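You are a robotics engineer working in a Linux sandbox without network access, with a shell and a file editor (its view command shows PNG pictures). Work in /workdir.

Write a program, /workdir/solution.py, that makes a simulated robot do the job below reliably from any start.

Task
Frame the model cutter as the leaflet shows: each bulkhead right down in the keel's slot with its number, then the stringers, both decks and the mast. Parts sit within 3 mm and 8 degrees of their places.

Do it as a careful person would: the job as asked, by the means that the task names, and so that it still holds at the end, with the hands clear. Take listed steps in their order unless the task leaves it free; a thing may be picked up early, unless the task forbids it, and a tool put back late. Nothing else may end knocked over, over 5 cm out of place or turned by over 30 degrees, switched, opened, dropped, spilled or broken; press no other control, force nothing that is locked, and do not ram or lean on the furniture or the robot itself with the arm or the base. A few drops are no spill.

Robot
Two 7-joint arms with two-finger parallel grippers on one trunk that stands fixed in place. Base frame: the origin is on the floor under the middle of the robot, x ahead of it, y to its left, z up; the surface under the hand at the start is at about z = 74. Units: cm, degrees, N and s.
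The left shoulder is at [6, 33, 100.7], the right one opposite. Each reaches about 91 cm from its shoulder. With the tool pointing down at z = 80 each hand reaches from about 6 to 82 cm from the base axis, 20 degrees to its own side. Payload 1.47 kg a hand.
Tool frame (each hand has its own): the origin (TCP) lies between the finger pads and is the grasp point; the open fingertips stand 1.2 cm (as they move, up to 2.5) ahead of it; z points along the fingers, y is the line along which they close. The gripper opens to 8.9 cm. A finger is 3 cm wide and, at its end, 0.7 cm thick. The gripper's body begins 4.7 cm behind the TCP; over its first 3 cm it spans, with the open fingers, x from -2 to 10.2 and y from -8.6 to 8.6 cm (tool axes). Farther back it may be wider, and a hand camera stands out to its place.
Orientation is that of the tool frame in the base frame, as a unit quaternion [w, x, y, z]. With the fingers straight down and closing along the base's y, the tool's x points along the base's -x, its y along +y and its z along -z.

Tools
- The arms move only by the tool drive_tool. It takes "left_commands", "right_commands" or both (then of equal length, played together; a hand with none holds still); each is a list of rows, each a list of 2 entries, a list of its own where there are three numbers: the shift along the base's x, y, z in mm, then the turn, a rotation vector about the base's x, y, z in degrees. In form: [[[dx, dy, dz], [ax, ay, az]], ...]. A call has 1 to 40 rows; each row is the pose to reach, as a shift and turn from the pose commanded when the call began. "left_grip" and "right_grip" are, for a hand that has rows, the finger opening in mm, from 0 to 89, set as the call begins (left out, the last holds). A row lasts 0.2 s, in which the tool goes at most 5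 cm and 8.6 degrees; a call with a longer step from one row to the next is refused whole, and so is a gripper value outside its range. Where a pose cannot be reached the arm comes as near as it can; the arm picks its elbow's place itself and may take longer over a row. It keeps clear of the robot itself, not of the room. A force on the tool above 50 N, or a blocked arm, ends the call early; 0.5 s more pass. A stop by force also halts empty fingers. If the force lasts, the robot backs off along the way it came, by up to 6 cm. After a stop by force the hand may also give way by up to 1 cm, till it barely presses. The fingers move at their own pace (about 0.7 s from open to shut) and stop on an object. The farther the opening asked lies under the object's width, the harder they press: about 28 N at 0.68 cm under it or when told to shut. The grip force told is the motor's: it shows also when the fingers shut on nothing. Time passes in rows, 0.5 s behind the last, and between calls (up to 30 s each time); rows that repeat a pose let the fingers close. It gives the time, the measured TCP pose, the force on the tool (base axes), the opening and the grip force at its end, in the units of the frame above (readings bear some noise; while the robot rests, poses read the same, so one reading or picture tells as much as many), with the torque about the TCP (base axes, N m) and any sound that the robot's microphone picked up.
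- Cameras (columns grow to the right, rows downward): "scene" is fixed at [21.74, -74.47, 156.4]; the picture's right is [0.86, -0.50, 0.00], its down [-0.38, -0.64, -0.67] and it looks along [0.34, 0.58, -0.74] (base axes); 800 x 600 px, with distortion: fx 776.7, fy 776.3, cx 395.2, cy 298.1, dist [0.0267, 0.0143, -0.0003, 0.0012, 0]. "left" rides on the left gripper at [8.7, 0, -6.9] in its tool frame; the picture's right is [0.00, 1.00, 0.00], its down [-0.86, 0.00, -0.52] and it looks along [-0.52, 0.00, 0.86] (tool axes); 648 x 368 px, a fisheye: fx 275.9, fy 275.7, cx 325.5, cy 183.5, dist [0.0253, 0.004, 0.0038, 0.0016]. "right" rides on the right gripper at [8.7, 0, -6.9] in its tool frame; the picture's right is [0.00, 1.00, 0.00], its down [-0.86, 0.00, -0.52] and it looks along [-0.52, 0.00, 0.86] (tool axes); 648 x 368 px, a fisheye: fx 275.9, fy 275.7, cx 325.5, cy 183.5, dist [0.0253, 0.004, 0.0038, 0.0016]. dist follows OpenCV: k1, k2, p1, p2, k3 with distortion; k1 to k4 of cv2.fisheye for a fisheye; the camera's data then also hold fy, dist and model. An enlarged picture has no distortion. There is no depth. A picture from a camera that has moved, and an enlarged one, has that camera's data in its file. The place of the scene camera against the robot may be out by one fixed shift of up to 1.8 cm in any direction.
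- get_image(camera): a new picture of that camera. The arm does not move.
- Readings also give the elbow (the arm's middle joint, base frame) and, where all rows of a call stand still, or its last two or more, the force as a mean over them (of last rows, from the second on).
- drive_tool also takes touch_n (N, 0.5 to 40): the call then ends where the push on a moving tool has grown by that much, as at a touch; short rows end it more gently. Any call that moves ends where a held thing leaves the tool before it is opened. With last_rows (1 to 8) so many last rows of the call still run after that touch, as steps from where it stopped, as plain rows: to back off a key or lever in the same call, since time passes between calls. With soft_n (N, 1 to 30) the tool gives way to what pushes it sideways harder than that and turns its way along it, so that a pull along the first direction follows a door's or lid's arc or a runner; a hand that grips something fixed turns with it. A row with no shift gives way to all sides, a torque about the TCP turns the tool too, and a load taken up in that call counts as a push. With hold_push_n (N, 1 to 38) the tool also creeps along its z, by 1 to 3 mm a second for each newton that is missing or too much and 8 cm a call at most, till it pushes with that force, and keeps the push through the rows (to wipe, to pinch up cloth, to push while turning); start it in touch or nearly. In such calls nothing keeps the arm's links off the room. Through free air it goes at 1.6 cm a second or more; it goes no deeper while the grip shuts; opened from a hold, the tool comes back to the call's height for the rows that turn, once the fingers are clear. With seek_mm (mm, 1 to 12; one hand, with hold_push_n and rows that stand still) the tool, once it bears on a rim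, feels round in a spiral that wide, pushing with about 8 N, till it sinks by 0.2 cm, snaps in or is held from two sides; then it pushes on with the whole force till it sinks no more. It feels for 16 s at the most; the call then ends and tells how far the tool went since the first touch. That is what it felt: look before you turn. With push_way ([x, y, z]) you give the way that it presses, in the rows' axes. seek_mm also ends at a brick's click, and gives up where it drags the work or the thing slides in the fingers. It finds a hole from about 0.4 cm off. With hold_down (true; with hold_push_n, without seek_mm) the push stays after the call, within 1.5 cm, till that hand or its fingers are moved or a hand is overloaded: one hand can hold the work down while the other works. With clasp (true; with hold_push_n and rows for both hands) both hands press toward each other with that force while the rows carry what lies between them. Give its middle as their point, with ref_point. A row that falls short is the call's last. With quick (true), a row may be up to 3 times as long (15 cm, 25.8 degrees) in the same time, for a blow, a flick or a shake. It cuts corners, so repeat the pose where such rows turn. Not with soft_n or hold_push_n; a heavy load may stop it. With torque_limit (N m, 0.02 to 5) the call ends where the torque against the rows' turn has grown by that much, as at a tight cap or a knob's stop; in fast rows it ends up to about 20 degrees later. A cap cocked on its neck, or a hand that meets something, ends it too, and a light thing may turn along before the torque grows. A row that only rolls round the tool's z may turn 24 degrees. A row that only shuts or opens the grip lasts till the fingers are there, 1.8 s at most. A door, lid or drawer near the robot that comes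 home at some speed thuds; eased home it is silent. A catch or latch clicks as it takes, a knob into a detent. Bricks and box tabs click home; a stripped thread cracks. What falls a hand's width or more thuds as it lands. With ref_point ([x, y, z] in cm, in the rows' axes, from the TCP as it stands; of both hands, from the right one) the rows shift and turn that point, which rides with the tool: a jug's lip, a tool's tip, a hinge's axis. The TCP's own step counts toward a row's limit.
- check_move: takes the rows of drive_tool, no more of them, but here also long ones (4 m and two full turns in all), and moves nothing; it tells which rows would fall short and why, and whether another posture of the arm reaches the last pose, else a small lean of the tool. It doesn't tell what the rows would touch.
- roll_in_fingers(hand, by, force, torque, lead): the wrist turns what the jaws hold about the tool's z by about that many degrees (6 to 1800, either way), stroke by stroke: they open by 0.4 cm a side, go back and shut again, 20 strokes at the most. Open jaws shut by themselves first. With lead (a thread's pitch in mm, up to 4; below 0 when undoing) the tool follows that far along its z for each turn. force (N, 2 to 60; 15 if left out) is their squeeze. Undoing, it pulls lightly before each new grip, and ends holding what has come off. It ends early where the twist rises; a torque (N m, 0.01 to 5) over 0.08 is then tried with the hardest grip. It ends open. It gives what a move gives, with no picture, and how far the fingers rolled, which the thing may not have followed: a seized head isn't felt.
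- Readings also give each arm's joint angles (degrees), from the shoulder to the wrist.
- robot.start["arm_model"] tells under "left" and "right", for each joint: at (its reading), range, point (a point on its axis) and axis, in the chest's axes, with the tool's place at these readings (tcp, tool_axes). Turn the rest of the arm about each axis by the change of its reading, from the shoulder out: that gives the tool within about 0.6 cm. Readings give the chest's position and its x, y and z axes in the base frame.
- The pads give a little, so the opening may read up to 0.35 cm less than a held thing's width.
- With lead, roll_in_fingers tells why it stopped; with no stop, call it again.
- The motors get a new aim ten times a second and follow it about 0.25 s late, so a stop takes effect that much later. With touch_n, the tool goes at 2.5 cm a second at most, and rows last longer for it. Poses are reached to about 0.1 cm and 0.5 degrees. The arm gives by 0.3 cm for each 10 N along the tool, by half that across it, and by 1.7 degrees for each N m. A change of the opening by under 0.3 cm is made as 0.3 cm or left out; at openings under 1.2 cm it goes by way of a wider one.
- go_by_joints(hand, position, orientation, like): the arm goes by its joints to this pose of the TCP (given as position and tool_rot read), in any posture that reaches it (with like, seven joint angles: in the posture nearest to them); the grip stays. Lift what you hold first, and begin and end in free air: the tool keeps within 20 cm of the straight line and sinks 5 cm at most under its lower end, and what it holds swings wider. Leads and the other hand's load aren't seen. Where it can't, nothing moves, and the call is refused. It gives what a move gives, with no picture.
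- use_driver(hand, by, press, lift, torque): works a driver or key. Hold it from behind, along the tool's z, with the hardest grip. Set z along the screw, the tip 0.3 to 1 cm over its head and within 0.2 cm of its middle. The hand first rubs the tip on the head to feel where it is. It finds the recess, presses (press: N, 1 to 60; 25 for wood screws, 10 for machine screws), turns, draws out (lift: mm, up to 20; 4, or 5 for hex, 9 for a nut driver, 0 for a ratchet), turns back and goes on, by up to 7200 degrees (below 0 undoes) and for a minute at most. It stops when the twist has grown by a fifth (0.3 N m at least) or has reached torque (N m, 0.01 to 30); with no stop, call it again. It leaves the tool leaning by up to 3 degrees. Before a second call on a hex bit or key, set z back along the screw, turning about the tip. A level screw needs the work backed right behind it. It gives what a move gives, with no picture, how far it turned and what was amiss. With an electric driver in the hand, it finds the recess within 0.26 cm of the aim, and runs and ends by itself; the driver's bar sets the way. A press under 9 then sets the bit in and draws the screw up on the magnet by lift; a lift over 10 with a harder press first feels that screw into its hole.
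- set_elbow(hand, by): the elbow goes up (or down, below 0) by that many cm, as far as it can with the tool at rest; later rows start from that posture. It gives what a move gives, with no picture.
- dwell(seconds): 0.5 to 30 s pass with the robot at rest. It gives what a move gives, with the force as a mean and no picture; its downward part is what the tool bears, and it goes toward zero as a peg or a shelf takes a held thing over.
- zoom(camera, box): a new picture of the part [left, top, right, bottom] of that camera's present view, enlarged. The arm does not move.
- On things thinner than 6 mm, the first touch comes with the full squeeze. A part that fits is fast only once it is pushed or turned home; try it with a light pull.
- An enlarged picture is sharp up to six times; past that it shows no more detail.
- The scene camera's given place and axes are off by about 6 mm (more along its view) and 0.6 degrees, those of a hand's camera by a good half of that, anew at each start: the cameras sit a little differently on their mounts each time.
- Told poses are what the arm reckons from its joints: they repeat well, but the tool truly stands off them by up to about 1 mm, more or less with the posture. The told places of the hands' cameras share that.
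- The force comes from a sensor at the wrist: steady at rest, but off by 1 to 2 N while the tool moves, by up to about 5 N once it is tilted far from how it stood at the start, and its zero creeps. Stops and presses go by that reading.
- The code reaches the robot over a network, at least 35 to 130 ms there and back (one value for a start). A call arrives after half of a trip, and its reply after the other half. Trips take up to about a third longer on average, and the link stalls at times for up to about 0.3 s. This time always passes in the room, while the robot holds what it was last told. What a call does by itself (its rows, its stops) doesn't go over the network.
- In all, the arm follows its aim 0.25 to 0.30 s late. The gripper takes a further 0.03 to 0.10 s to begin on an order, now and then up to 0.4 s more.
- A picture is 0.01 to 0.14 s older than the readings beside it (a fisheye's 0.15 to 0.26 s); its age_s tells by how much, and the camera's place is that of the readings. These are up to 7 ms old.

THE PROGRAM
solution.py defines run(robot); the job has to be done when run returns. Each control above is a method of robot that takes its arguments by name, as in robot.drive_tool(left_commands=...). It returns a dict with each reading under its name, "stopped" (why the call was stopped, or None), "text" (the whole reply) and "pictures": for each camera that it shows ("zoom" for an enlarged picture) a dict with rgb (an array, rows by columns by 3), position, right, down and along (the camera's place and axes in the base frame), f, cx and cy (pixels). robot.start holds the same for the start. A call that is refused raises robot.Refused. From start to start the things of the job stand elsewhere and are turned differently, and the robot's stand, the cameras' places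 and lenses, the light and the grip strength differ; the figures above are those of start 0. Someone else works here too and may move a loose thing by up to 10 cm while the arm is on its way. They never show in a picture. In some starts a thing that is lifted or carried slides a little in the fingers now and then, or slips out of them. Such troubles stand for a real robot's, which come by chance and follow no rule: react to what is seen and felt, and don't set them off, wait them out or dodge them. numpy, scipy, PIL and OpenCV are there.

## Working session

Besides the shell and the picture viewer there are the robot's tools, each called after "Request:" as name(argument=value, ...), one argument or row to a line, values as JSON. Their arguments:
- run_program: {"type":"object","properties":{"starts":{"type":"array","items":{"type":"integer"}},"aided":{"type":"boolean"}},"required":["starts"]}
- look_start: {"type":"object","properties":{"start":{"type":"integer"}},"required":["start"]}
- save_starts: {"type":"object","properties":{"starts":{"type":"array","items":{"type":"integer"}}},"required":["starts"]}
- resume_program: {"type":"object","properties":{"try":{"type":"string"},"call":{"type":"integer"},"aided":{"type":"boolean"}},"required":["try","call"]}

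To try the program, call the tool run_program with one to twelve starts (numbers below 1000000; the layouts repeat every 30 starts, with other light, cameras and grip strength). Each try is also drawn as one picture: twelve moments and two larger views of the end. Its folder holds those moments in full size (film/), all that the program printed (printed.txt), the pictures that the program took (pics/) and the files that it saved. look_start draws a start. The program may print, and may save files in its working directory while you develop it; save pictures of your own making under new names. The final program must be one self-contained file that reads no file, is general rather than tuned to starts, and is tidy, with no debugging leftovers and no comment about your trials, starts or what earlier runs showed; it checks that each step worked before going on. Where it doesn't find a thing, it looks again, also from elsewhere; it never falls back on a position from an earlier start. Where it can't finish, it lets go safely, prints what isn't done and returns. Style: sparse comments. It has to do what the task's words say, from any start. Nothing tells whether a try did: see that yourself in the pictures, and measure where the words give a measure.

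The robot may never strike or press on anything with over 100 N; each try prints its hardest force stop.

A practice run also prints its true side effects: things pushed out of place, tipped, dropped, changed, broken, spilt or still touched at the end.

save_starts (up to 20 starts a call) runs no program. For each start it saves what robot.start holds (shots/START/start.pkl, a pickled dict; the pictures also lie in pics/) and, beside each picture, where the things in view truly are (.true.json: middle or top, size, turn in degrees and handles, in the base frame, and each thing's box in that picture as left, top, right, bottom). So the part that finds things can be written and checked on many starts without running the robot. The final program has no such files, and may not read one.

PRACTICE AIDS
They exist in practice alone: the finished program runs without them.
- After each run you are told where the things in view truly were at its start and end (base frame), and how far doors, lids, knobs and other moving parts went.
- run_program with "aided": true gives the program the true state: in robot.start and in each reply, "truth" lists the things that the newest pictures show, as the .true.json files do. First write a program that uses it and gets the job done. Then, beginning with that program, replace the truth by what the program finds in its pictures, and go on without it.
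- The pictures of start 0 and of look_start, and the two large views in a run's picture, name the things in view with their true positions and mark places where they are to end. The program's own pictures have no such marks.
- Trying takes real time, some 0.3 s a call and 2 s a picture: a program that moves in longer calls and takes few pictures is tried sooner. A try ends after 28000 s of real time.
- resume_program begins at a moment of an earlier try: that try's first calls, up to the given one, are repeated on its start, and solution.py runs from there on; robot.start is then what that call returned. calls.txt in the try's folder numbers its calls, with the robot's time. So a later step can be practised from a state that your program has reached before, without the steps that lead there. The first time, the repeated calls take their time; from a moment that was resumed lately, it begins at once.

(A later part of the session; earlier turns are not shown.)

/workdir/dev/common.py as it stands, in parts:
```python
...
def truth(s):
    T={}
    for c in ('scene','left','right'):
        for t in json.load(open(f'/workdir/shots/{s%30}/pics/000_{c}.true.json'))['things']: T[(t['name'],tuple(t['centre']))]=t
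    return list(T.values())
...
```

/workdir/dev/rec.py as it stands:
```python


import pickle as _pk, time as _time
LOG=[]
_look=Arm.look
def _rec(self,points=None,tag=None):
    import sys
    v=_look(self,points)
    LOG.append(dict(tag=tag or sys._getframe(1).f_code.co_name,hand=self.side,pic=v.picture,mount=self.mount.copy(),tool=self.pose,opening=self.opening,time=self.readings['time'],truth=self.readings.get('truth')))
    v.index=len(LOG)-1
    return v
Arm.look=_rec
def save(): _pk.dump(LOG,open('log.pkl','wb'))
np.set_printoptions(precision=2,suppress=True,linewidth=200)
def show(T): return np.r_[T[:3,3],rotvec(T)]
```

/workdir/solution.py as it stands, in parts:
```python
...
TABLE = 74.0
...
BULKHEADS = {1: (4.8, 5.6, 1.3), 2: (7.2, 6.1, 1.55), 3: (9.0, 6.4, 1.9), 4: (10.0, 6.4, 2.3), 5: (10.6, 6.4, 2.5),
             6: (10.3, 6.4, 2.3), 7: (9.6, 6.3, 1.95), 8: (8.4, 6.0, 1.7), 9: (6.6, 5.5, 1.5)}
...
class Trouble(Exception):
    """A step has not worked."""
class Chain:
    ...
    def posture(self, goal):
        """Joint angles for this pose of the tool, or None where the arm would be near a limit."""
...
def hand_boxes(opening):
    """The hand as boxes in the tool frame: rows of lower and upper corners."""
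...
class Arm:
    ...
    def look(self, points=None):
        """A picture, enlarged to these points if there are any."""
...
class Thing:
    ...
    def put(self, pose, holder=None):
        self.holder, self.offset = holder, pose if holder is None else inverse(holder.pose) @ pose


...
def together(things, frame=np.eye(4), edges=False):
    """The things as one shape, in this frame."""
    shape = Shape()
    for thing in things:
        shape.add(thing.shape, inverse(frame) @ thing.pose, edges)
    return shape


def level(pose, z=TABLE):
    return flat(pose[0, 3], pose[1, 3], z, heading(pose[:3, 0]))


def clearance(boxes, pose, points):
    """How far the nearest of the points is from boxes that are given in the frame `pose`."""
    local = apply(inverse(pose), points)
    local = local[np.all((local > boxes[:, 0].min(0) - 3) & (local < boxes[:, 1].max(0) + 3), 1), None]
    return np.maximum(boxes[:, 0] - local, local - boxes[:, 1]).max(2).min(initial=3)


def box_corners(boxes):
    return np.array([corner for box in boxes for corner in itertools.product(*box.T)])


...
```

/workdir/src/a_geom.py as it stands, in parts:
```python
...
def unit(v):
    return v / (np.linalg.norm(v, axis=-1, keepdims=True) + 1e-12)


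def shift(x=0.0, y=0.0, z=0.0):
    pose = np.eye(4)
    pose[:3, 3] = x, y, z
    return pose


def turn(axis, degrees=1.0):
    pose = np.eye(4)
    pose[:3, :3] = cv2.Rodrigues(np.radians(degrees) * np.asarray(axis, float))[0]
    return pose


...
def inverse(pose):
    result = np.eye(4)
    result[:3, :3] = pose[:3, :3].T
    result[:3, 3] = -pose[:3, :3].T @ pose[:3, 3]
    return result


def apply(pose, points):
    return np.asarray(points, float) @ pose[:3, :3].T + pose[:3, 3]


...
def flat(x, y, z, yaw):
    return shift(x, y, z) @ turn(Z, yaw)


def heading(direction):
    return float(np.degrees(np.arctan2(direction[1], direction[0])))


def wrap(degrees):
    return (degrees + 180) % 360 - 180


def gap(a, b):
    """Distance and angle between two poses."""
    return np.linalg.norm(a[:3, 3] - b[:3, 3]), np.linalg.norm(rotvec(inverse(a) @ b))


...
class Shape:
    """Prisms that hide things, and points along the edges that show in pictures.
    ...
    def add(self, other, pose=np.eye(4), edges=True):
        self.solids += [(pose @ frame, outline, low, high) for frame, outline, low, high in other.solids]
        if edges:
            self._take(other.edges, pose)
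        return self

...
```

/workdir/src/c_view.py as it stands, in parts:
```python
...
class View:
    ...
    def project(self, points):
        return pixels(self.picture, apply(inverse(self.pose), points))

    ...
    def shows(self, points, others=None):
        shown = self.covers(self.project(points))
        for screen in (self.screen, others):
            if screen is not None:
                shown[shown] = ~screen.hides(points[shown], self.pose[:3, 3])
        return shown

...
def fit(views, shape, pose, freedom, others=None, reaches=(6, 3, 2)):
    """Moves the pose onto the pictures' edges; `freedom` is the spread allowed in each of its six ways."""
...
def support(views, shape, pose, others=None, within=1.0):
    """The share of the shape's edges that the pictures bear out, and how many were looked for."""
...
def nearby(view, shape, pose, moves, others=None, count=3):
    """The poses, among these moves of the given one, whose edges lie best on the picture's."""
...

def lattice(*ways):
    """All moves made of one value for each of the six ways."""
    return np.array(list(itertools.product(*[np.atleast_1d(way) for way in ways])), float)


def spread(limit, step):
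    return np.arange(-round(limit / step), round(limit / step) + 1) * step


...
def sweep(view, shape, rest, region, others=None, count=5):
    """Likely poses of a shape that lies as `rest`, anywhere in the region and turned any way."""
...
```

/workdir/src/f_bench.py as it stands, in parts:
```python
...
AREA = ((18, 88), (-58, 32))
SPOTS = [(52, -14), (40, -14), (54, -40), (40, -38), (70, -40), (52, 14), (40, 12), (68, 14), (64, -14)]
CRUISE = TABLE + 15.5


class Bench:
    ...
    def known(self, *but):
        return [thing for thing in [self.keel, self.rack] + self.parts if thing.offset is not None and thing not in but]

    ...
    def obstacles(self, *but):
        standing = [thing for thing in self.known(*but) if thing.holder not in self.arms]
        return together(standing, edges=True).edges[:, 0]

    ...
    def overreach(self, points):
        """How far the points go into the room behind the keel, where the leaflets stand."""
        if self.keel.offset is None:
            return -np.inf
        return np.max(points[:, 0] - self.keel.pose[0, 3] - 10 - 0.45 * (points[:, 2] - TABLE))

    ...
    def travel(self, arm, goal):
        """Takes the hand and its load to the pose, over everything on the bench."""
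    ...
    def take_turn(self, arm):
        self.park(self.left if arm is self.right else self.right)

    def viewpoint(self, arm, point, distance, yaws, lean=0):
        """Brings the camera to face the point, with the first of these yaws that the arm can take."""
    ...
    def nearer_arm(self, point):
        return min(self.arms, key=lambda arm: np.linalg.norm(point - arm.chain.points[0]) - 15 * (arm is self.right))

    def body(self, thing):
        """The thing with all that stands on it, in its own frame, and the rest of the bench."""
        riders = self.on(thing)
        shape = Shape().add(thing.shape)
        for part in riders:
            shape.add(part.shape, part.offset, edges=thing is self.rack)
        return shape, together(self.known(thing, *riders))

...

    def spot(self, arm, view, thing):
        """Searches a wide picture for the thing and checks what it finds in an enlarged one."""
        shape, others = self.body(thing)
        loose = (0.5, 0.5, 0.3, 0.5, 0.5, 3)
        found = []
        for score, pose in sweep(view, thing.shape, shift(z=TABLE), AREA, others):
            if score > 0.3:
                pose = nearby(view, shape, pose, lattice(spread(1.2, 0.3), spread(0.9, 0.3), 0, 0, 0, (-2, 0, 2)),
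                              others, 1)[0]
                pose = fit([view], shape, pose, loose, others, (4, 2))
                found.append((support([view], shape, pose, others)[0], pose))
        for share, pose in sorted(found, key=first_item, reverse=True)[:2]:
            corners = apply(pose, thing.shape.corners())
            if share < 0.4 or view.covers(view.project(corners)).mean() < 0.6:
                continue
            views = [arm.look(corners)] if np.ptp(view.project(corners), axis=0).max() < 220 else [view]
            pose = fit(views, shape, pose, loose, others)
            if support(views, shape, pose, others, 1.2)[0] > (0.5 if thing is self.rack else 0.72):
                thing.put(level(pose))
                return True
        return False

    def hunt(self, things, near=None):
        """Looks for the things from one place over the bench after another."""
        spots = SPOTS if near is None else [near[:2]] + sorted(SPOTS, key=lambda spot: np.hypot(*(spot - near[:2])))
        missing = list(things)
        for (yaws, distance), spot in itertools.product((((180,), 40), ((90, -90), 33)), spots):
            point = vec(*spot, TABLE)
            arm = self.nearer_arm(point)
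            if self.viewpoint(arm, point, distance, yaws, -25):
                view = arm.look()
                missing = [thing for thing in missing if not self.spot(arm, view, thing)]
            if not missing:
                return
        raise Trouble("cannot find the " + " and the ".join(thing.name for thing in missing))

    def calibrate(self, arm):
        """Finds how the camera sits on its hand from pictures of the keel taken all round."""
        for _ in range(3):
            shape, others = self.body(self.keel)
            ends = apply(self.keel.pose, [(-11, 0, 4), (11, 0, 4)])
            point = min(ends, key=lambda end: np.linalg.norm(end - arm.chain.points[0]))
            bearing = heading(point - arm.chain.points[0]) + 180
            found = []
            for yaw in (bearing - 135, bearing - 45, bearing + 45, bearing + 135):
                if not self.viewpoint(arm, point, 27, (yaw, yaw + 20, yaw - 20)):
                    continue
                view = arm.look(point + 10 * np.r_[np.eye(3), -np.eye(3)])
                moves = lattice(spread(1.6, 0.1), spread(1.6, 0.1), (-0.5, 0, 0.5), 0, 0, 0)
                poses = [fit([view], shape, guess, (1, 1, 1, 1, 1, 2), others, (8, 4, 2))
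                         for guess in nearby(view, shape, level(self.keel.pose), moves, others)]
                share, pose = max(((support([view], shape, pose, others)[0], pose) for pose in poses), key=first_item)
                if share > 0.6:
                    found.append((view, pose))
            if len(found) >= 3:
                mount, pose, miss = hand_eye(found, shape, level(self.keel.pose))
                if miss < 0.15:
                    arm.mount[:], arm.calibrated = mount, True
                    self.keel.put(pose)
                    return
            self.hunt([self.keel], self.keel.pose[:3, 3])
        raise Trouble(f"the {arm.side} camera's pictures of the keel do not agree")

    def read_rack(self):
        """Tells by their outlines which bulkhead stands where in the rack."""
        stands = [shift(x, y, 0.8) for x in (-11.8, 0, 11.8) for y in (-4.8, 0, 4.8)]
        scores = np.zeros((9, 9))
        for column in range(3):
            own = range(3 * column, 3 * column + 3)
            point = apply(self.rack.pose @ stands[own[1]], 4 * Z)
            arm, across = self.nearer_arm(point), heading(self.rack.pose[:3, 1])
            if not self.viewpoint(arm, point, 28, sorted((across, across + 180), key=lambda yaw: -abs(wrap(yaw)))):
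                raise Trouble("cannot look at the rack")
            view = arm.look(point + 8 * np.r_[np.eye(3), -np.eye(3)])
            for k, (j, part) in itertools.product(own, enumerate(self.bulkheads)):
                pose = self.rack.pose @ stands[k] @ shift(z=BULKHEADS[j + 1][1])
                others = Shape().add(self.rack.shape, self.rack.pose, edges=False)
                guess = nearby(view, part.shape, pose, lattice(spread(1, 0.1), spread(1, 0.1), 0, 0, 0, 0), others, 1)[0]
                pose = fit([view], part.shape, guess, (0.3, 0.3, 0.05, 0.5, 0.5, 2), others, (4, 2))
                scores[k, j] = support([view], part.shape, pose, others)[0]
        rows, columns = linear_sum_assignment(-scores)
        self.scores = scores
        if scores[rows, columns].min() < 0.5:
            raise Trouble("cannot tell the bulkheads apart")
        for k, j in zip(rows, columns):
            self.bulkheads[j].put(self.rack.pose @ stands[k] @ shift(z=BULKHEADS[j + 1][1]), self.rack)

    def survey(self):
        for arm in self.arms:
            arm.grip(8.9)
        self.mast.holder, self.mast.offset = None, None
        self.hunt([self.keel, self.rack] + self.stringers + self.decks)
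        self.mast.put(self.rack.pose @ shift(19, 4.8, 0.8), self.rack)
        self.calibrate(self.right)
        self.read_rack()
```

View /workdir/dev/m.png

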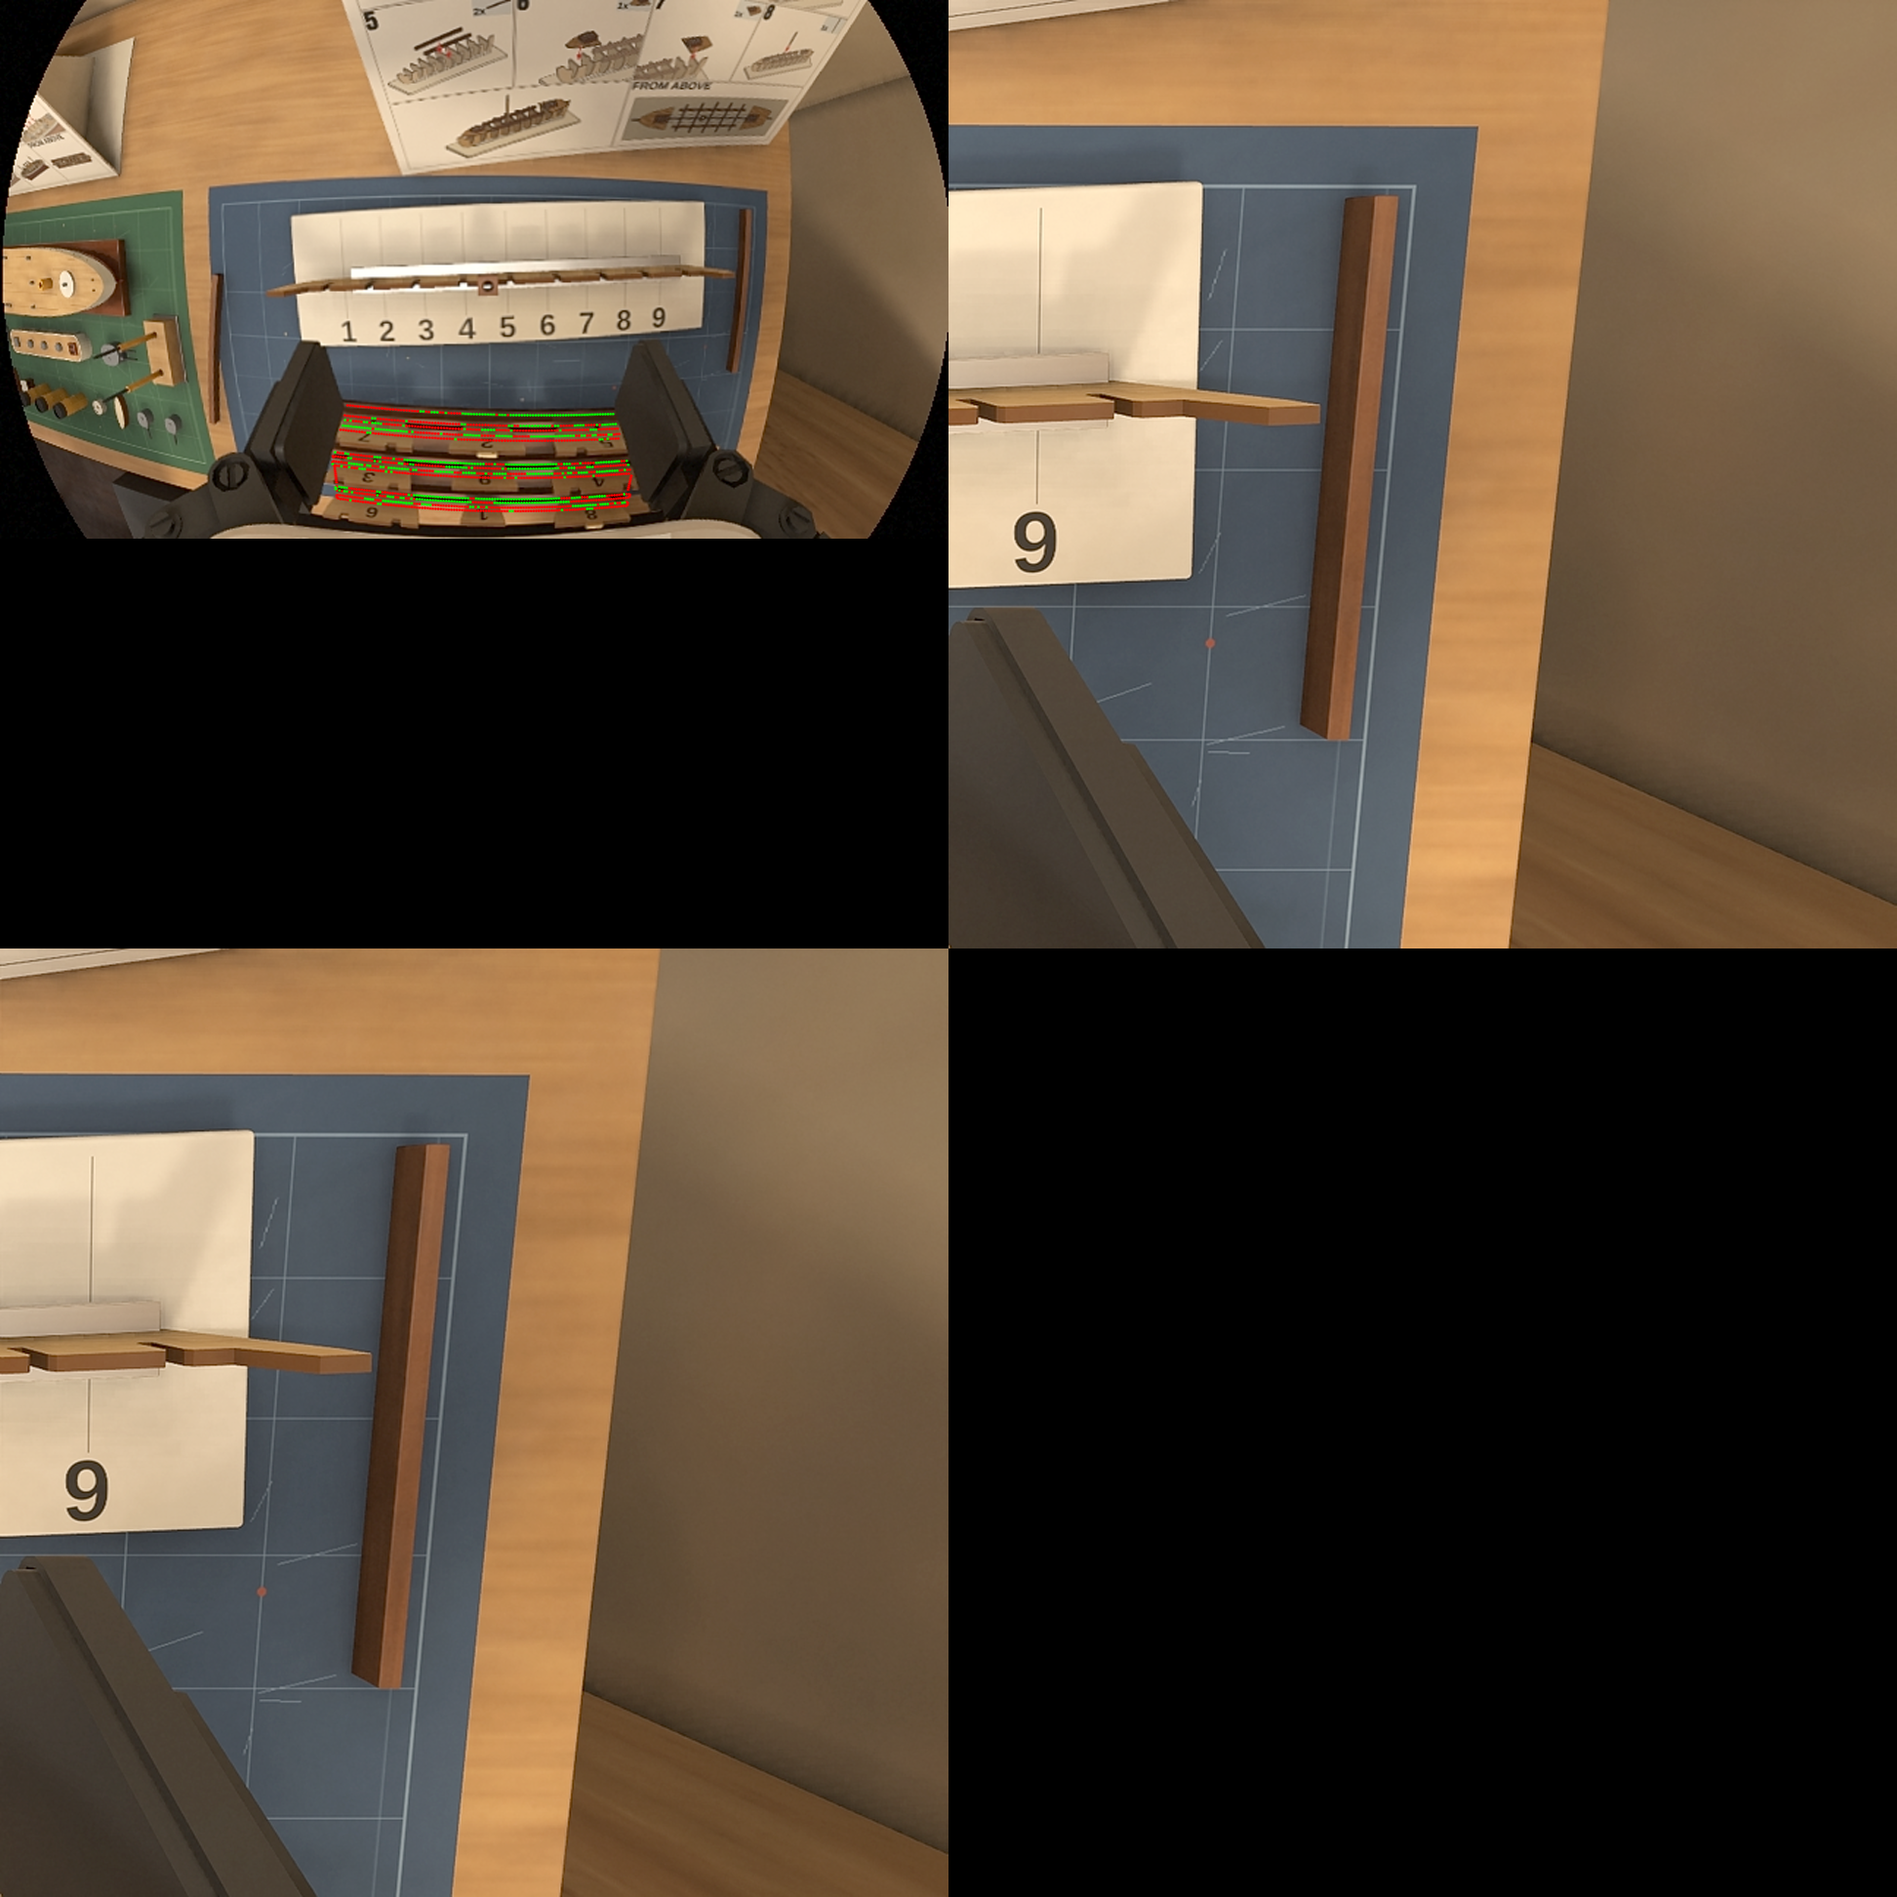

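```bash
cd /workdir && cat > dev/t.py <<'E'
exec(open('/workdir/dev/common.py').read())
own=('keel','bulkhead','stringer','fore deck','aft deck','wooden mast')
names=collections.Counter()
for s in range(30):
    T=truth(s); k=[t for t in T if 'keel' in t['name']][0]
    parts=[t for t in T if t['name'] in('stringer','pointed fore deck','blunt aft deck')]
    oth=[t for t in T if not any(o in t['name'] for o in own)]
    for t in oth: names[(t['name'],tuple(t['size']),t['foot_top_z'][1])]+=1
    out=[]
    for p in parts:
        best=None
        for o in oth:
            if o['foot_top_z'][1]<78: continue
            P=flat(*p['centre'][:2],0,p['yaw']); O=flat(*o['centre'][:2],0,o['yaw'])
            g=np.array([(a*o['size'][0]/2,b*o['size'][1]/2,0) for a in np.linspace(-1,1,9) for b in np.linspace(-1,1,5)])
            l=apply(inverse(P)@O,g); d=np.linalg.norm(l[:,:2],axis=1); i=d.argmin()
            if best is None or d[i]<best[0]: best=(d[i],o['name'],l[i,:2],o['foot_top_z'][1])
        if best and best[0]<16: out.append(f"{p['name'][:8]}:{best[1][:8]} {best[2].round(1)} z{best[3]-74:.0f}")
    print(s,out)
for n,c in names.most_common(30): print(n,c)
E
python dev/t.py
```

```text
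0 []
1 []
2 ['pointed :mast [-3.1 11.4] z13']
3 ['pointed :mast [11.2 -4.3] z13']
4 ['pointed :mast [10.9  0. ] z13']
5 ['pointed :mast [-6.8 -5.9] z13']
6 []
7 ['stringer:mast [ 9.8 -6.4] z13']
8 ['stringer:mast [ 9.7 -7. ] z13', 'pointed :mast [ 2.6 14.1] z13']
9 ['stringer:mast [-5.2 13.1] z13']
10 ['stringer:mast [-6.  11.9] z13', 'pointed :mast [-13.9  -2.4] z13']
11 []
12 []
13 []
14 []
15 []
16 ['stringer:mast [-3.6  6.9] z13']
17 ['pointed :mast [ 7.4 13.3] z13']
18 []
19 ['stringer:mast [-6.   9.8] z13']
20 ['pointed :mast [9.8 4.5] z13']
21 ['stringer:mast [-7.6  7.3] z13']
22 ['pointed :mast [-5.8  9.2] z13']
23 ['stringer:mast [-4.5 11.4] z13', 'pointed :mast [-2.  13.7] z13']
24 ['pointed :mast [10.5  5. ] z13']
25 []
26 []
27 ['stringer:mast [ -8.  -11.6] z13']
28 []
29 ['stringer:mast [ 2.2 -9. ] z13']
('mast', (0.7, 0.7, 12.2), 86.6) 22
```

```bash
cd /workdir && python - <<'E'
import re
p='src/f_bench.py'; s=open(p).read()
old=s[s.index("    def spot(self"):s.index("    def hunt(self")]
new='''    def spot(self, arm, view, thing):
        """Searches a wide picture for the thing and checks what it finds in an enlarged one."""
        shape, others = self.body(thing)
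        corners = thing.shape.corners()
        ends = [corners[side * corners[:, 0] > 0.8 * np.max(side * corners[:, 0])] for side in (-1, 1)]
        loose = (0.5, 0.5, 0.3, 0.5, 0.5, 3)
        found = []
        for score, pose in sweep(view, thing.shape, shift(z=TABLE), AREA, others):
            if score > 0.3:
                pose = nearby(view, shape, pose, lattice(spread(1.2, 0.3), spread(0.9, 0.3), 0, 0, 0, (-2, 0, 2)),
                              others, 1)[0]
                pose = fit([view], shape, pose, loose, others, (4, 2))
                found.append((support([view], shape, pose, others)[0], pose))
        for share, pose in sorted(found, key=first_item, reverse=True)[:2]:
            if share < 0.4 or min(view.shows(apply(pose, end)).mean() for end in ends) < 0.6:
                continue
            small = np.ptp(view.project(apply(pose, corners)), axis=0).max() < 220
            views = [arm.look(apply(pose, corners)) if small else view]
            pose = fit(views, shape, pose, loose, others)
            if support(views, shape, pose, others, 1.2)[0] > (0.5 if thing is self.rack else 0.72):
                thing.put(level(pose))
                return True
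        return False

'''
s=s.replace(old,new)
old=s[s.index("    def read_rack(self"):]
new='''    def read_rack(self):
        """Tells by their outlines which bulkhead stands where, and at which end the mast is."""
        stands = [shift(x, y, 0.8) for x in (-11.8, 0, 11.8) for y in (-4.8, 0, 4.8)]
        scores, poses, masts = np.zeros((9, 9)), {}, []
        for column, yaw in enumerate((180, None, 0)):
            point = apply(self.rack.pose @ stands[3 * column + 1], (0 if yaw is None else 2 - yaw / 45, 0, 4))
            arm, across = self.nearer_arm(point), heading(self.rack.pose[:3, 1])
            if not self.viewpoint(arm, point, 28, sorted((across, across + 180), key=lambda yaw: -abs(wrap(yaw)))):
                return False
            view = arm.look(point + 10 * np.r_[np.eye(3), -np.eye(3)])
            rack = Shape().add(self.rack.shape, self.rack.pose, edges=False)
            moves, freedom = lattice(spread(1.5, 0.1), spread(1.2, 0.1), 0, 0, 0, 0), (0.3, 0.3, 0.05, 0.5, 0.5, 2)
            for k, (j, part) in itertools.product(range(3 * column, 3 * column + 3), enumerate(self.bulkheads)):
                guess = self.rack.pose @ stands[k] @ shift(z=BULKHEADS[j + 1][1])
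                scores[k, j], poses[k, j] = match(view, part.shape, guess, moves, freedom, rack, 1)
            if yaw is not None:
                guess = self.rack.pose @ turn(Z, yaw) @ SOCKET
                masts.append(match(view, self.mast.shape, guess, moves, freedom[:5] + (0,), rack) + (yaw,))
        rows, columns = linear_sum_assignment(-scores)
        share, mast, yaw = max(masts, key=first_item)
        if min(scores[rows, columns].min(), share) < 0.55:
            return False
        found = [apply(inverse(self.rack.pose), poses[k, j][:3, 3])[:2] for k, j in zip(rows, columns)]
        self.rack.put(self.rack.pose @ overlay([stand[:2, 3] for stand in stands], found) @ turn(Z, yaw))
        for k, j in zip(rows, columns):
            self.bulkheads[j].put(level(poses[k, j], TABLE + 0.8 + BULKHEADS[j + 1][1]), self.rack)
        self.mast.put(self.rack.pose @ SOCKET, self.rack)
        return True

    def survey(self):
        for arm in self.arms:
            arm.grip(8.9)
        self.hunt([self.keel])
        self.calibrate(self.right)
        for _ in range(3):
            self.hunt([self.rack])
            if self.read_rack():
                return self.hunt(self.stringers + self.decks)
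        raise Trouble("cannot tell the bulkheads apart")
'''
s=s.replace(old,new)
s=s.replace("CRUISE = TABLE + 15.5\n","CRUISE = TABLE + 15.5\nSOCKET = shift(19, 4.8, 0.8)\n")
old=s[s.index("                moves = lattice(spread(1.6"):s.index("                if share > 0.6:\n                    found")]
s=s.replace(old,'''                moves = lattice(spread(1.6, 0.1), spread(1.6, 0.1), (-0.5, 0, 0.5), 0, 0, 0)
                share, pose = match(view, shape, level(self.keel.pose), moves, (1, 1, 1, 1, 1, 2), others)
''')
open(p,'w').write(s)
p='src/c_view.py'; s=open(p).read()
s=s.replace('''def lattice(*ways):''','''def match(view, shape, pose, moves, freedom, others=None, count=3):
    """The best fit that begins at one of these moves of the pose: its support and the pose."""
    poses = [fit([view], shape, guess, freedom, others) for guess in nearby(view, shape, pose, moves, others, count)]
    return max(((support([view], shape, pose, others)[0], pose) for pose in poses), key=first_item)


def lattice(*ways):''')
open(p,'w').write(s)
p='src/a_geom.py'; s=open(p).read()
s=s.replace('''def gap(a, b):''','''def overlay(points, targets):
    """The level motion that lays points of the plane onto their targets."""
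    a, b = (np.array(group) @ (1, 1j) for group in (points, targets))
    spin = np.exp(1j * np.angle(np.vdot(a - a.mean(), b - b.mean())))
    move = b.mean() - spin * a.mean()
    return flat(move.real, move.imag, 0, np.degrees(np.angle(spin)))


def gap(a, b):''')
open(p,'w').write(s)
E
cat > src/g_build.py <<'E'


# ---------------------------------------------------------------- building

HOVER = 8.0


class Builder(Bench):
    def reaches(self, arm, pose, opening, points):
        boxes = hand_boxes(opening)
        corners = apply(pose, box_corners(boxes))
        return (corners[:, 2].min() > TABLE + 0.1 and self.overreach(corners) < 0
                and clearance(boxes, pose, points) > 0.1
                and all(arm.chain.posture(shift(z=up) @ pose) is not None for up in (0, HOVER)))

    def plan(self, part):
        """The arm, the grip and the place that suit best."""
        points, middle = self.obstacles(part), self.keel.pose[:3, 3]
        ways = []
        for arm, grip, place in itertools.product(self.arms, part.grips, part.places):
            take, leave = part.pose @ grip.tool, self.keel.pose @ place @ grip.tool
            outward = [pose[:3, 0] @ unit(pose[:3, 3] - middle + 10 * X) for pose in (take, leave)]
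            cost = grip.cost + 0.4 * sum(outward) + (arm is not self.nearer_arm(take[:3, 3]))
            ways.append((cost, arm, grip, place, take, leave))
        for _, arm, grip, place, take, leave in sorted(ways, key=first_item):
            if self.reaches(arm, take, grip.width + 1.4, points) and self.reaches(arm, leave, grip.width + 0.6, points):
                return arm, grip, place
        raise Trouble(f"no hand can take the {part.name} to its place")

    def locate(self, arm, part):
        """Corrects the pose of a part that should be under the hand; tells whether it is there."""
        view = arm.look(apply(part.pose, part.shape.corners() * 1.2))
        others = together(self.known(part))
        moves = lattice(spread(1, 0.1), spread(1, 0.1), 0, 0, 0, (-3, 0, 3))
        share, pose = match(view, part.shape, part.pose, moves, (0.5, 0.5, 0.03, 0.3, 0.3, 2), others)
        note('locate', part.name, share, show(inverse(part.pose) @ pose))
        if share > 0.6:
            part.put(pose, part.holder)
        return share > 0.6

    def pick(self, part, arm, grip):
        if not arm.calibrated:
            self.calibrate(arm)
        self.take_turn(arm)
        self.travel(arm, shift(z=HOVER) @ part.pose @ grip.tool)
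        arm.grip(8.9)
        if not self.locate(arm, part):
            raise Trouble(f"the {part.name} is not where it was")
        goal = part.pose @ grip.tool
        arm.move(shift(z=3) @ goal, opening=grip.width + 1.4)
        stopped = arm.move(goal, pace=0.5, touch_n=5)
        arm.grip(0)
        note('grip', stopped, arm.opening, show(inverse(goal) @ arm.pose), arm.force)
        if stopped or abs(arm.opening - grip.width + 0.1) > 0.25:
            raise Trouble(f"the {part.name} was not gripped")
        part.put(part.pose, arm)
        arm.move(shift(z=3) @ goal, pace=0.7, settle=0)

    def sight(self, arm, part, target):
        """Finds the keel and the held part in one picture."""
        view = arm.look(np.r_[apply(part.pose, part.shape.corners()), apply(target, 5 * np.r_[np.eye(3), -np.eye(3)])])
        shape, others = self.body(self.keel)
        moves = lattice(spread(0.6, 0.1), spread(0.6, 0.1), 0, 0, 0, 0)
        share, keel = match(view, shape, self.keel.pose, moves, (0.3, 0.3, 0.1, 0.2, 0.2, 1), others)
        held = Shape().add(part.shape, part.offset)
        down = inverse(arm.pose)[:3, :3] @ -Z
        moves = np.outer(np.arange(-0.3, 2, 0.05), np.r_[down, 0, 0, 0])
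        hold, tool = match(view, held, arm.pose, moves, (0.1, 0.05, 0.3, 0.3, 2, 0.3))
        note('sight', part.name, share, show(inverse(self.keel.pose) @ keel), hold, show(inverse(arm.pose) @ tool))
        LOG[-1].update(keel=keel, part=tool @ part.offset, name=part.name)
        self.keel.put(keel)
        part.put(tool @ part.offset, arm)

    def place(self, part, arm, grip, place):
        def goal(up):
            return shift(z=up) @ self.keel.pose @ place @ inverse(part.offset)

        self.travel(arm, goal(part.entry + 3))
        self.sight(arm, part, self.keel.pose @ place)
        arm.move(goal(part.entry + 0.7))
        for _ in range(2):
            self.sight(arm, part, self.keel.pose @ place)
            fix = goal(part.entry + 0.7) @ inverse(arm.pose)
            arm.move(fix @ arm.aim)
        aim = shift(z=-part.entry - 0.7) @ arm.aim
        f0 = arm.force
        for up in np.r_[np.arange(part.entry + 0.2, 0, -0.4), 0, -0.2, -0.4]:
            stopped = arm.move(shift(z=up) @ aim, pace=0.2, touch_n=12)
            note(' down', round(up, 2), show(inverse(self.keel.pose @ place) @ part.pose), arm.force - f0, stopped, arm.readings.get('sound'))
            if stopped or (arm.force - f0)[2] > 20:
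                break
        note(arm.readings['text'][-300:])
        arm.grip(grip.width + 0.6)
        part.put(self.keel.pose @ place, self.keel)
        arm.move(shift(z=5) @ arm.aim)
        arm.grip(8.9)
        self.locate(arm, part)
        part.put(self.keel.pose @ place, self.keel)
E
cat >> dev/rec.py <<'E'
NOTES=[]
def note(*a):
    NOTES.append(' '.join(str(round(x,2) if isinstance(x,float) else x) for x in a)); open('notes.txt','a').write(f'[{len(LOG)-1}] '+NOTES[-1]+'\n')
E
cat > dev/e6.py <<'E'
def run(robot):
    b=Builder(robot); t0=_time.process_time()
    try:
        b.survey()
        for t in b.known(): note(t.name,show(t.pose))
        for part in b.bulkheads+b.stringers:
            arm,grip,place=b.plan(part)
            note('plan',part.name,arm.side,grip.cost,show(grip.tool),show(place))
            b.pick(part,arm,grip); b.place(part,arm,grip,place)
    finally:
        save(); print(len(LOG),'pics',b.right.readings['time'],_time.process_time()-t0)
E
cat src/*.py dev/rec.py dev/e6.py > solution.py; python -c "import ast;ast.parse(open('solution.py').read())"
```

```text
(no output)
```

Request:
run_program(
  starts=[16],
)

```text
start 16: the program crashed; ended at 598 s after 418 calls; force stops 0; side effects: none; picture: runs/010_start16/film.png
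truly, at the start (base frame, cm): cutter keel middle [51.6, -16.7, 78.6], turned -88.0 degrees; number one bulkhead middle [25.9, -14.5, 77.6], turned -92.0 degrees; number two bulkhead middle [35.5, -14.9, 78.1], turned -92.0 degrees; number three bulkhead middle [31.1, -2.9, 78.0], turned -92.0 degrees; number four bulkhead middle [30.3, -26.5, 78.0], turned -92.0 degrees; number five bulkhead middle [35.1, -26.7, 78.0], turned -92.0 degrees; number six bulkhead middle [26.3, -2.8, 78.0], turned -92.0 degrees; number seven bulkhead middle [35.8, -3.1, 77.9], turned -92.0 degrees; number eight bulkhead middle [25.5, -26.3, 78.1], turned -92.0 degrees; number nine bulkhead middle [30.7, -14.7, 77.5], turned -92.0 degrees; stringer middle [42.0, 17.0, 74.7], turned -11.0 degrees; stringer middle [49.4, -44.2, 74.7], turned 0.0 degrees; pointed fore deck middle [26.5, 12.4, 74.9], turned -174.0 degrees; blunt aft deck middle [27.0, -41.2, 74.9], turned -97.0 degrees; wooden mast middle [34.8, -33.8, 82.3], turned 88.0 degrees; mast middle [39.4, 24.8, 80.5], turned -90.0 degrees
truly, at the end (base frame, cm): cutter keel middle [51.6, -16.7, 78.6], turned -88.0 degrees; number one bulkhead middle [51.0, -0.7, 80.4], turned -177.0 degrees; number two bulkhead middle [51.1, -4.7, 80.4], turned -178.0 degrees; number three bulkhead middle [41.0, -17.5, 75.2], turned -13.0 degrees; number four bulkhead middle [51.5, -13.4, 82.0], turned 2.0 degrees; number five bulkhead middle [62.0, -16.4, 80.2], turned -180.0 degrees; number six bulkhead middle [51.8, -20.7, 80.0], turned 2.0 degrees; number seven bulkhead middle [52.0, -24.7, 80.1], turned 2.0 degrees; number eight bulkhead middle [52.1, -28.7, 80.5], turned 2.0 degrees; number nine bulkhead middle [52.3, -32.7, 80.4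], turned 2.0 degrees; stringer middle [42.0, 17.0, 74.7], turned -11.0 degrees; stringer middle [53.2, -16.8, 85.0], turned -81.0 degrees; pointed fore deck middle [26.5, 12.4, 74.9], turned -174.0 degrees; blunt aft deck middle [27.0, -41.2, 74.9], turned -97.0 degrees; wooden mast middle [34.7, -33.9, 82.3], turned 88.0 degrees; cutter leaflet middle [73.6, -26.1, 87.3], turned -82.0 degrees
88 pics 598.0 54.312313218
Traceback (most recent call last):
  File "solution.py", line 1164, in run
    b.pick(part,arm,grip); b.place(part,arm,grip,place)
    ~~~~~~^^^^^^^^^^^^^^^
  File "solution.py", line 1087, in pick
    raise Trouble(f"the {part.name} is not where it was")
<run_path>.Trouble: the second stringer is not where it was
```

```bash
cd /workdir && cut -c1-200 runs/010_start16/notes.txt | head -130
```

```text
[36] keel [ 51.75 -16.66  74.     0.     0.   -87.79]
[36] rack [ 30.75 -14.58  74.    -0.    -0.   -91.96]
[36] bulkhead 1 [ 25.96 -14.41  80.4    0.     0.    88.01]
[36] bulkhead 2 [ 35.55 -14.74  80.9    0.     0.    87.98]
[36] bulkhead 3 [31.15 -2.78 81.2   0.    0.   88.01]
[36] bulkhead 4 [ 30.34 -26.37  81.2    0.     0.    88.03]
[36] bulkhead 5 [ 35.13 -26.54  81.2    0.     0.    88.02]
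[36] bulkhead 6 [26.36 -2.61 81.2   0.    0.   87.99]
[36] bulkhead 7 [35.94 -2.96 81.1   0.    0.   87.97]
[36] bulkhead 8 [ 25.56 -26.2   80.8    0.     0.    88.01]
[36] bulkhead 9 [ 30.76 -14.57  80.3    0.     0.    88.12]
[36] first stringer [ 49.65 -44.02  74.     0.     0.    -0.34]
[36] second stringer [ 49.65 -44.03  74.     0.     0.    -0.34]
[36] fore deck [  26.66   12.67   74.     -0.     -0.   -174.66]
[36] aft deck [ 27.05 -41.07  74.    -0.    -0.   -96.73]
[36] mast [ 34.9  -33.73  74.8   -0.    -0.   -91.96]
[36] plan bulkhead 1 right 0.0 [ -0.    0.    0.6   0.  180.    0. ] [-16.    0.    9.2   0.    0.   90. ]
[37] locate bulkhead 1 0.95 [ 0.02  0.08  0.   -0.08 -0.02 -0.01]
[37] grip None 0.52 [ 0.05 -0.02  0.04 -0.16  0.1  -0.05] [-0.2  0.2  0.6]
[38] sight bulkhead 1 0.97 [ 0.   -0.06  0.01 -0.05 -0.05  0.01] 0.84 [ 0.03  0.08  0.01 -0.07  0.57  0.05]
[39] sight bulkhead 1 0.97 [ 0.01  0.01  0.01 -0.01 -0.04 -0.03] 0.84 [ 0.01 -0.   -0.08 -0.03  0.15 -0.05]
[40] sight bulkhead 1 0.98 [-0.   -0.02  0.02 -0.   -0.   -0.04] 0.88 [ 0.01 -0.   -0.03 -0.    0.07 -0.07]
[40]  down 3.6 [-0.   -0.01  3.56  0.03 -0.17  0.04] [ 0.1 -0.1  0. ] None None
[40]  down 3.2 [ 0.03 -0.03  3.15  0.03 -0.17  0.04] [ 0.  -0.1  0.2] None None
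[40]  down 2.8 [ 0.03  0.01  2.8   0.03 -0.17  0.04] [ 0.3 -0.1  0.6] None None
[40]  down 2.4 [ 0.05 -0.    2.39  0.03 -0.17  0.04] [0.  0.3 0. ] None None
[40]  down 2.0 [ 0.05  0.01  1.98  0.03 -0.17  0.04] [0.2 0.5 0.4] None None
[40]  down 1.6 [-0.01 -0.01  1.59  0.03 -0.17  0.04] [0.3 0.3 0.3] None None
[40]  down 1.2 [-0.04  0.    1.13 -0.09 -0.06  0.04] [0.2 0.1 0.1] None None
[40]  down 0.8 [-0.06  0.    0.81 -0.09 -0.06  0.04] [0.3 0.1 0. ] None None
[40]  down 0.4 [-0.04  0.    0.38 -0.09 -0.06  0.04] [0.4 0.1 0.2] None None
[40]  down 0.0 [-0.04  0.01  0.1  -0.08  0.06  0.04] [-0.2  0.2  2.6] None None
[40]  down -0.2 [-0.04  0.01  0.09 -0.08  0.06  0.04] [-1.5 -0.9  6.2] None None
[40]  down -0.4 [ 0.05  0.03  0.07 -0.08  0.51  0.73] [-6.2 -4.  15.4] None None
[40] finger_force: 26.8
right_joint angles: [33.3, 24.7, 2.5, 106.5, -1.6, 48.8, -146.2]
right_elbow: [20.09, -23.51, 125.1]
right joints allow a turn about the tool's z of: [360.0, -60.0]
chest position: [-0.04, -0.02, 100.68]
chest axes: [[1.0, 0.0, 0.0004], [0.0, 1.0, 0.0001], [-0.0004, -0.0001, 1.0]]
[41] locate bulkhead 1 0.94 [-0.01 -0.    0.    0.   -0.03  0.63]
[41] plan bulkhead 2 right 0.0 [ -0.    0.    0.6   0.  180.    0. ] [-12.    0.    9.2   0.    0.   90. ]
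[42] locate bulkhead 2 0.98 [-0.02  0.04  0.   -0.   -0.    0.02]
[42] grip None 0.48 [-0.    0.01  0.   -0.08  0.25 -0.06] [ 0.  -0.2  0.6]
[43] sight bulkhead 2 0.96 [ 0.01  0.01 -0.02 -0.04  0.02  0.05] 0.43 [-0.02  0.05  1.44 -0.01 -0.5   0.07]
[44] sight bulkhead 2 0.97 [ 0.   -0.01 -0.01  0.03  0.03 -0.01] 0.52 [ 0.01  0.03 -0.05 -0.02  0.36 -0.01]
[45] sight bulkhead 2 0.97 [-0.02  0.   -0.02 -0.02  0.01  0.01] 0.56 [ 0.    0.01  0.15 -0.01  0.57 -0.06]
[45]  down 4.1 [-0.09 -0.05  4.1  -0.23  0.11  0.03] [ 0.1 -0.1 -0.7] None None
[45]  down 3.7 [-0.12 -0.06  3.71 -0.23  0.22  0.03] [ 0.2 -0.3 -0.5] None None
[45]  down 3.3 [-0.1  -0.04  3.28 -0.23  0.22  0.03] [-0.1 -0.7 -0.4] None None
[45]  down 2.9 [-0.08 -0.02  2.89 -0.23  0.22  0.03] [ 0.1 -0.3 -0.5] None None
[45]  down 2.5 [-0.06 -0.    2.56 -0.23  0.22  0.03] [ 0.2 -0.2 -0.4] None None
[45]  down 2.1 [-0.06 -0.05  2.11 -0.23  0.22  0.03] [ 0.2 -0.1 -0.6] None None
[45]  down 1.7 [-0.07 -0.05  1.69 -0.23  0.22  0.03] [ 0.1 -0.1 -0.7] None None
[45]  down 1.3 [-0.07 -0.04  1.31 -0.23  0.22  0.03] [ 0.4 -0.1 -0.7] None None
[45]  down 0.9 [-0.04 -0.05  0.9  -0.23  0.11  0.03] [ 0.  -0.5 -0.6] None None
[45]  down 0.5 [-0.05 -0.04  0.46 -0.23  0.22  0.03] [ 0.2 -0.4 -0.4] None None
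[45]  down 0.1 [ 0.   -0.02  0.16 -0.23 -0.01  0.03] [ 0.9 -0.3  0.4] None None
[45]  down 0.0 [-0.01 -0.01  0.14 -0.23 -0.24  0.03] [ 2.4 -0.7  1.5] None None
[45]  down -0.2 [-0.01 -0.01 -0.15 -0.23 -0.24  0.03] [ 2.9 -0.3  0.8] None None
[45]  down -0.4 [ 0.01 -0.   -0.3  -0.23 -0.24  0.03] [ 2.8 -0.4  0.6] None None
[45] dth: 0.48
right_finger_force: 27.4
right_joint angles: [28.9, 19.8, 3.4, 111.6, -1.9, 48.4, -148.9]
right_elbow: [18.78, -25.5, 126.51]
right joints allow a turn about the tool's z of: [360.0, -30.0]
chest position: [0.0, -0.01, 100.68]
chest axes: [[1.0, 0.0, 0.0], [0.0, 1.0, 0.0], [0.0, 0.0, 1.0]]
[46] locate bulkhead 2 0.95 [-0.01 -0.02  0.   -0.   -0.02  0.05]
[46] plan bulkhead 3 right 0.0 [ -0.    0.    0.6   0.  180.    0. ] [-8.   0.   9.2  0.   0.  90. ]
[47] locate bulkhead 3 0.96 [ 0.    0.07  0.   -0.   -0.05 -0.01]
[47] grip None 0.48 [-0.04  0.01 -0.02 -0.17  0.05 -0.06] [ 0.4 -0.3  0.6]
[48] sight bulkhead 3 0.97 [-0.01  0.03 -0.    0.02  0.04  0.01] 0.25 [ 0.03 -0.    0.02  0.   -0.25 -0.  ]
[49] sight bulkhead 3 0.95 [0.02 0.01 0.01 0.03 0.02 0.01] 0.26 [ 0.02 -0.01 -0.03  0.    0.1  -0.01]
[50] sight bulkhead 3 0.95 [ 0.01 -0.   -0.01 -0.01 -0.    0.  ] 0.27 [ 0.01 -0.01 -0.    0.    0.1  -0.01]
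[50]  down 4.4 [ 0.1   0.06  4.49  0.03  0.08 -0.2 ] [ 0.  -0.2 -0.4] None None
[50]  down 4.0 [ 0.1  -0.02  3.99  0.03  0.08 -0.2 ] [0.1 0.2 0.1] None None
[50]  down 3.6 [ 0.04  0.07  3.62  0.03  0.08 -0.2 ] [ 0.  -0.3 -0.3] None None
[50]  down 3.2 [ 0.05  0.07  3.27  0.03  0.08 -0.2 ] [ 0.3  0.2 -0.2] None None
[50]  down 2.8 [-0.    0.07  2.8   0.03  0.08 -0.2 ] [ 0.5 -0.1  0.1] None None
[50]  down 2.4 [ 0.03  0.07  2.46  0.03  0.08 -0.2 ] [-0.1 -0.2 -0.3] None None
[50]  down 2.0 [ 0.06  0.08  2.04  0.03  0.08 -0.2 ] [ 0.2 -0.3 -0.6] None None
[50]  down 1.6 [ 0.07  0.1   2.    0.04  0.2  -0.2 ] [-2.6 -1.8  6.7] None None
[50]  down 1.2 [ 0.1   0.13  2.    0.03 -0.03 -0.2 ] [ 0.4 -0.3  0.1] stopped in row 6 (right hand): the force on the tool changed by as much as was asked; the commanded pose now lies on the row's lin
[50] about the tool's z of: [360.0, -20.0]
chest position: [0.0, -0.01, 100.68]
chest axes: [[1.0, 0.0, 0.0], [0.0, 1.0, 0.0], [0.0, 0.0, 1.0]]
stopped in row 6 (right hand): the force on the tool changed by as much as was asked; the commanded pose now lies on the row's line, as far along as the tool got
[51] locate bulkhead 3 0.16 [ 0.86  1.05 -0.   -0.01  0.01 -0.52]
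[51] plan bulkhead 4 right 1.5 [   2.6   -0.     0.6 -180.     0.     0. ] [ -4.    0.    9.2   0.    0.  -90. ]
[52] locate bulkhead 4 0.91 [-0.02  0.04 -0.   -0.   -0.08 -0.02]
[52] grip None 0.48 [-0.01 -0.02  0.    0.16 -0.08 -0.04] [ 0.3 -0.5  0.5]
[53] sight bulkhead 4 0.81 [-0.02 -0.    0.02  0.01 -0.01  0.02] 0.71 [-0.02  0.06  0.34 -0.02  0.05 -0.03]
[54] sight bulkhead 4 0.8 [ 0.01  0.    0.01 -0.   -0.02 -0.03] 0.69 [-0.02  0.01 -0.02  0.02 -0.06 -0.01]
[55] sight bulkhead 4 0.78 [-0.01  0.02  0.   -0.01 -0.01  0.  ] 0.67 [-0.03 -0.    0.05  0.03 -0.23  0.03]
[55]  down 4.4 [-0.03  0.03  4.54  0.08  0.44  0.15] [ 0.7 -0.3  2.2] None None
[55]  down 4.0 [-0.06  0.27  4.06  0.53 -0.03 -0.31] [ 0.4 -3.1  3. ] None None
[55]  down 3.6 [-0.06  0.22  4.05  0.54  0.2  -0.31] [-2.4 -3.9  9.1] None None
[55]  down 3.2 [-0.21  0.19  3.57  0.65  0.08 -0.08] [-2.1 -7.7 14.1] None None
[55]  down 2.8 [-0.19 -0.01  3.39 -0.03  0.67  0.27] [-6.1 -9.8 23.1] None None
[55] finger_force: 27.8
right_joint angles: [26.1, 7.7, -1.0, 123.8, -0.1, 48.3, -157.3]
right_elbow: [14.2, -29.09, 129.01]
right joints allow a turn about the tool's z of: [340.0, -20.0]
chest position: [-0.05, -0.02, 100.68]
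chest axes: [[1.0, 0.0, 0.0005], [0.0, 1.0, 0.0001], [-0.0005, -0.0001, 1.0]]
[56] locate bulkhead 4 0.47 [0.29 0.01 0.   0.01 0.   0.43]
[56] plan bulkhead 5 right 1.5 [   2.6   -0.     0.6 -180.     0.     0. ] [  0.    0.    9.2   0.    0.  -90. ]
[57] locate bulkhead 5 0.9 [-0.04  0.05 -0.   -0.   -0.04 -0.08]
[57] grip None 0.48 [ 0.01  0.02  0.01  0.16 -0.04 -0.12] [ 0.4 -0.6  0.3]
[58] sight bulkhead 5 0.89 [ 0.   -0.04 -0.02 -0.01  0.03 -0.02] 0.84 [-0.04  0.11 -0.09 -0.02  0.37 -0.1 ]
[59] sight bulkhead 5 0.86 [-0.    0.06  0.01  0.02  0.03  0.03] 0.86 [-0.03  0.01  0.03  0.05  0.02 -0.03]
[60] sight bulkhead 5 0.86 [-0.01 -0.    0.    0.01  0.02  0.01] 0.82 [-0.03  0.01  0.    0.04 -0.16  0.03]
[60]  down 4.4 [-0.01  0.02  4.39 -0.14  0.11 -0.09] [-0.6  0.5 -0.2] None None
[60]  down 4.0 [-0.01  0.02  3.95 -0.14  0.11 -0.09] [-0.2  0.3 -0.1] None None
[60]  down 3.6 [-0.03  0.01  3.63 -0.14  0.11 -0.09] [-0.2  0.2 -0.2] None None
[60]  down 3.2 [-0.03  0.01  3.17 -0.14  0.11 -0.09] [-0.4  0.5 -0.1] None None
[60]  down 2.8 [-0.05  0.02  2.78 -0.14  0.11 -0.09] [-0.4  0.3 -0.2] None None
[60]  down 2.4 [-0.05  0.    2.34 -0.14  0.11 -0.09] [-0.1  0.2  0.3] None None
[60]  down 2.0 [-0.08  0.    2.24 -0.02  0.34 -0.09] [-0.6 -0.6  3.6] None None
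[60]  down 1.6 [-0.12 -0.01  2.23 -0.02  0.34 -0.2 ] [-5.3 -2.1 11.7] None None
[60]  down 1.2 [-0.11 -0.02  2.17  0.09  0.22  0.14] [-0.7 -0.6  0.7] stopped in row 6 (right hand): the force on the tool changed by as much as was asked; the commanded pose now lies on the row's lin
[60] about the tool's z of: [340.0, -10.0]
chest position: [0.0, -0.01, 100.68]
chest axes: [[1.0, 0.0, 0.0], [0.0, 1.0, 0.0], [0.0, 0.0, 1.0]]
stopped in row 6 (right hand): the force on the tool changed by as much as was asked; the commanded pose now lies on the row's line, as far along as the tool got
[61] locate bulkhead 5 0.27 [-0.8  -0.08  0.   -0.07  0.01 -2.02]
[61] plan bulkhead 6 right 0.0 [ -0.    0.    0.6   0.  180.    0. ] [  4.    0.    9.2   0.    0.  -90. ]
[62] locate bulkhead 6 0.95 [-0.01  0.07  0.   -0.15 -0.05 -0.02]
[62] grip None 0.52 [-0.    0.01  0.01 -0.16 -0.27 -0.24] [ 0.5 -0.6  0.2]
```

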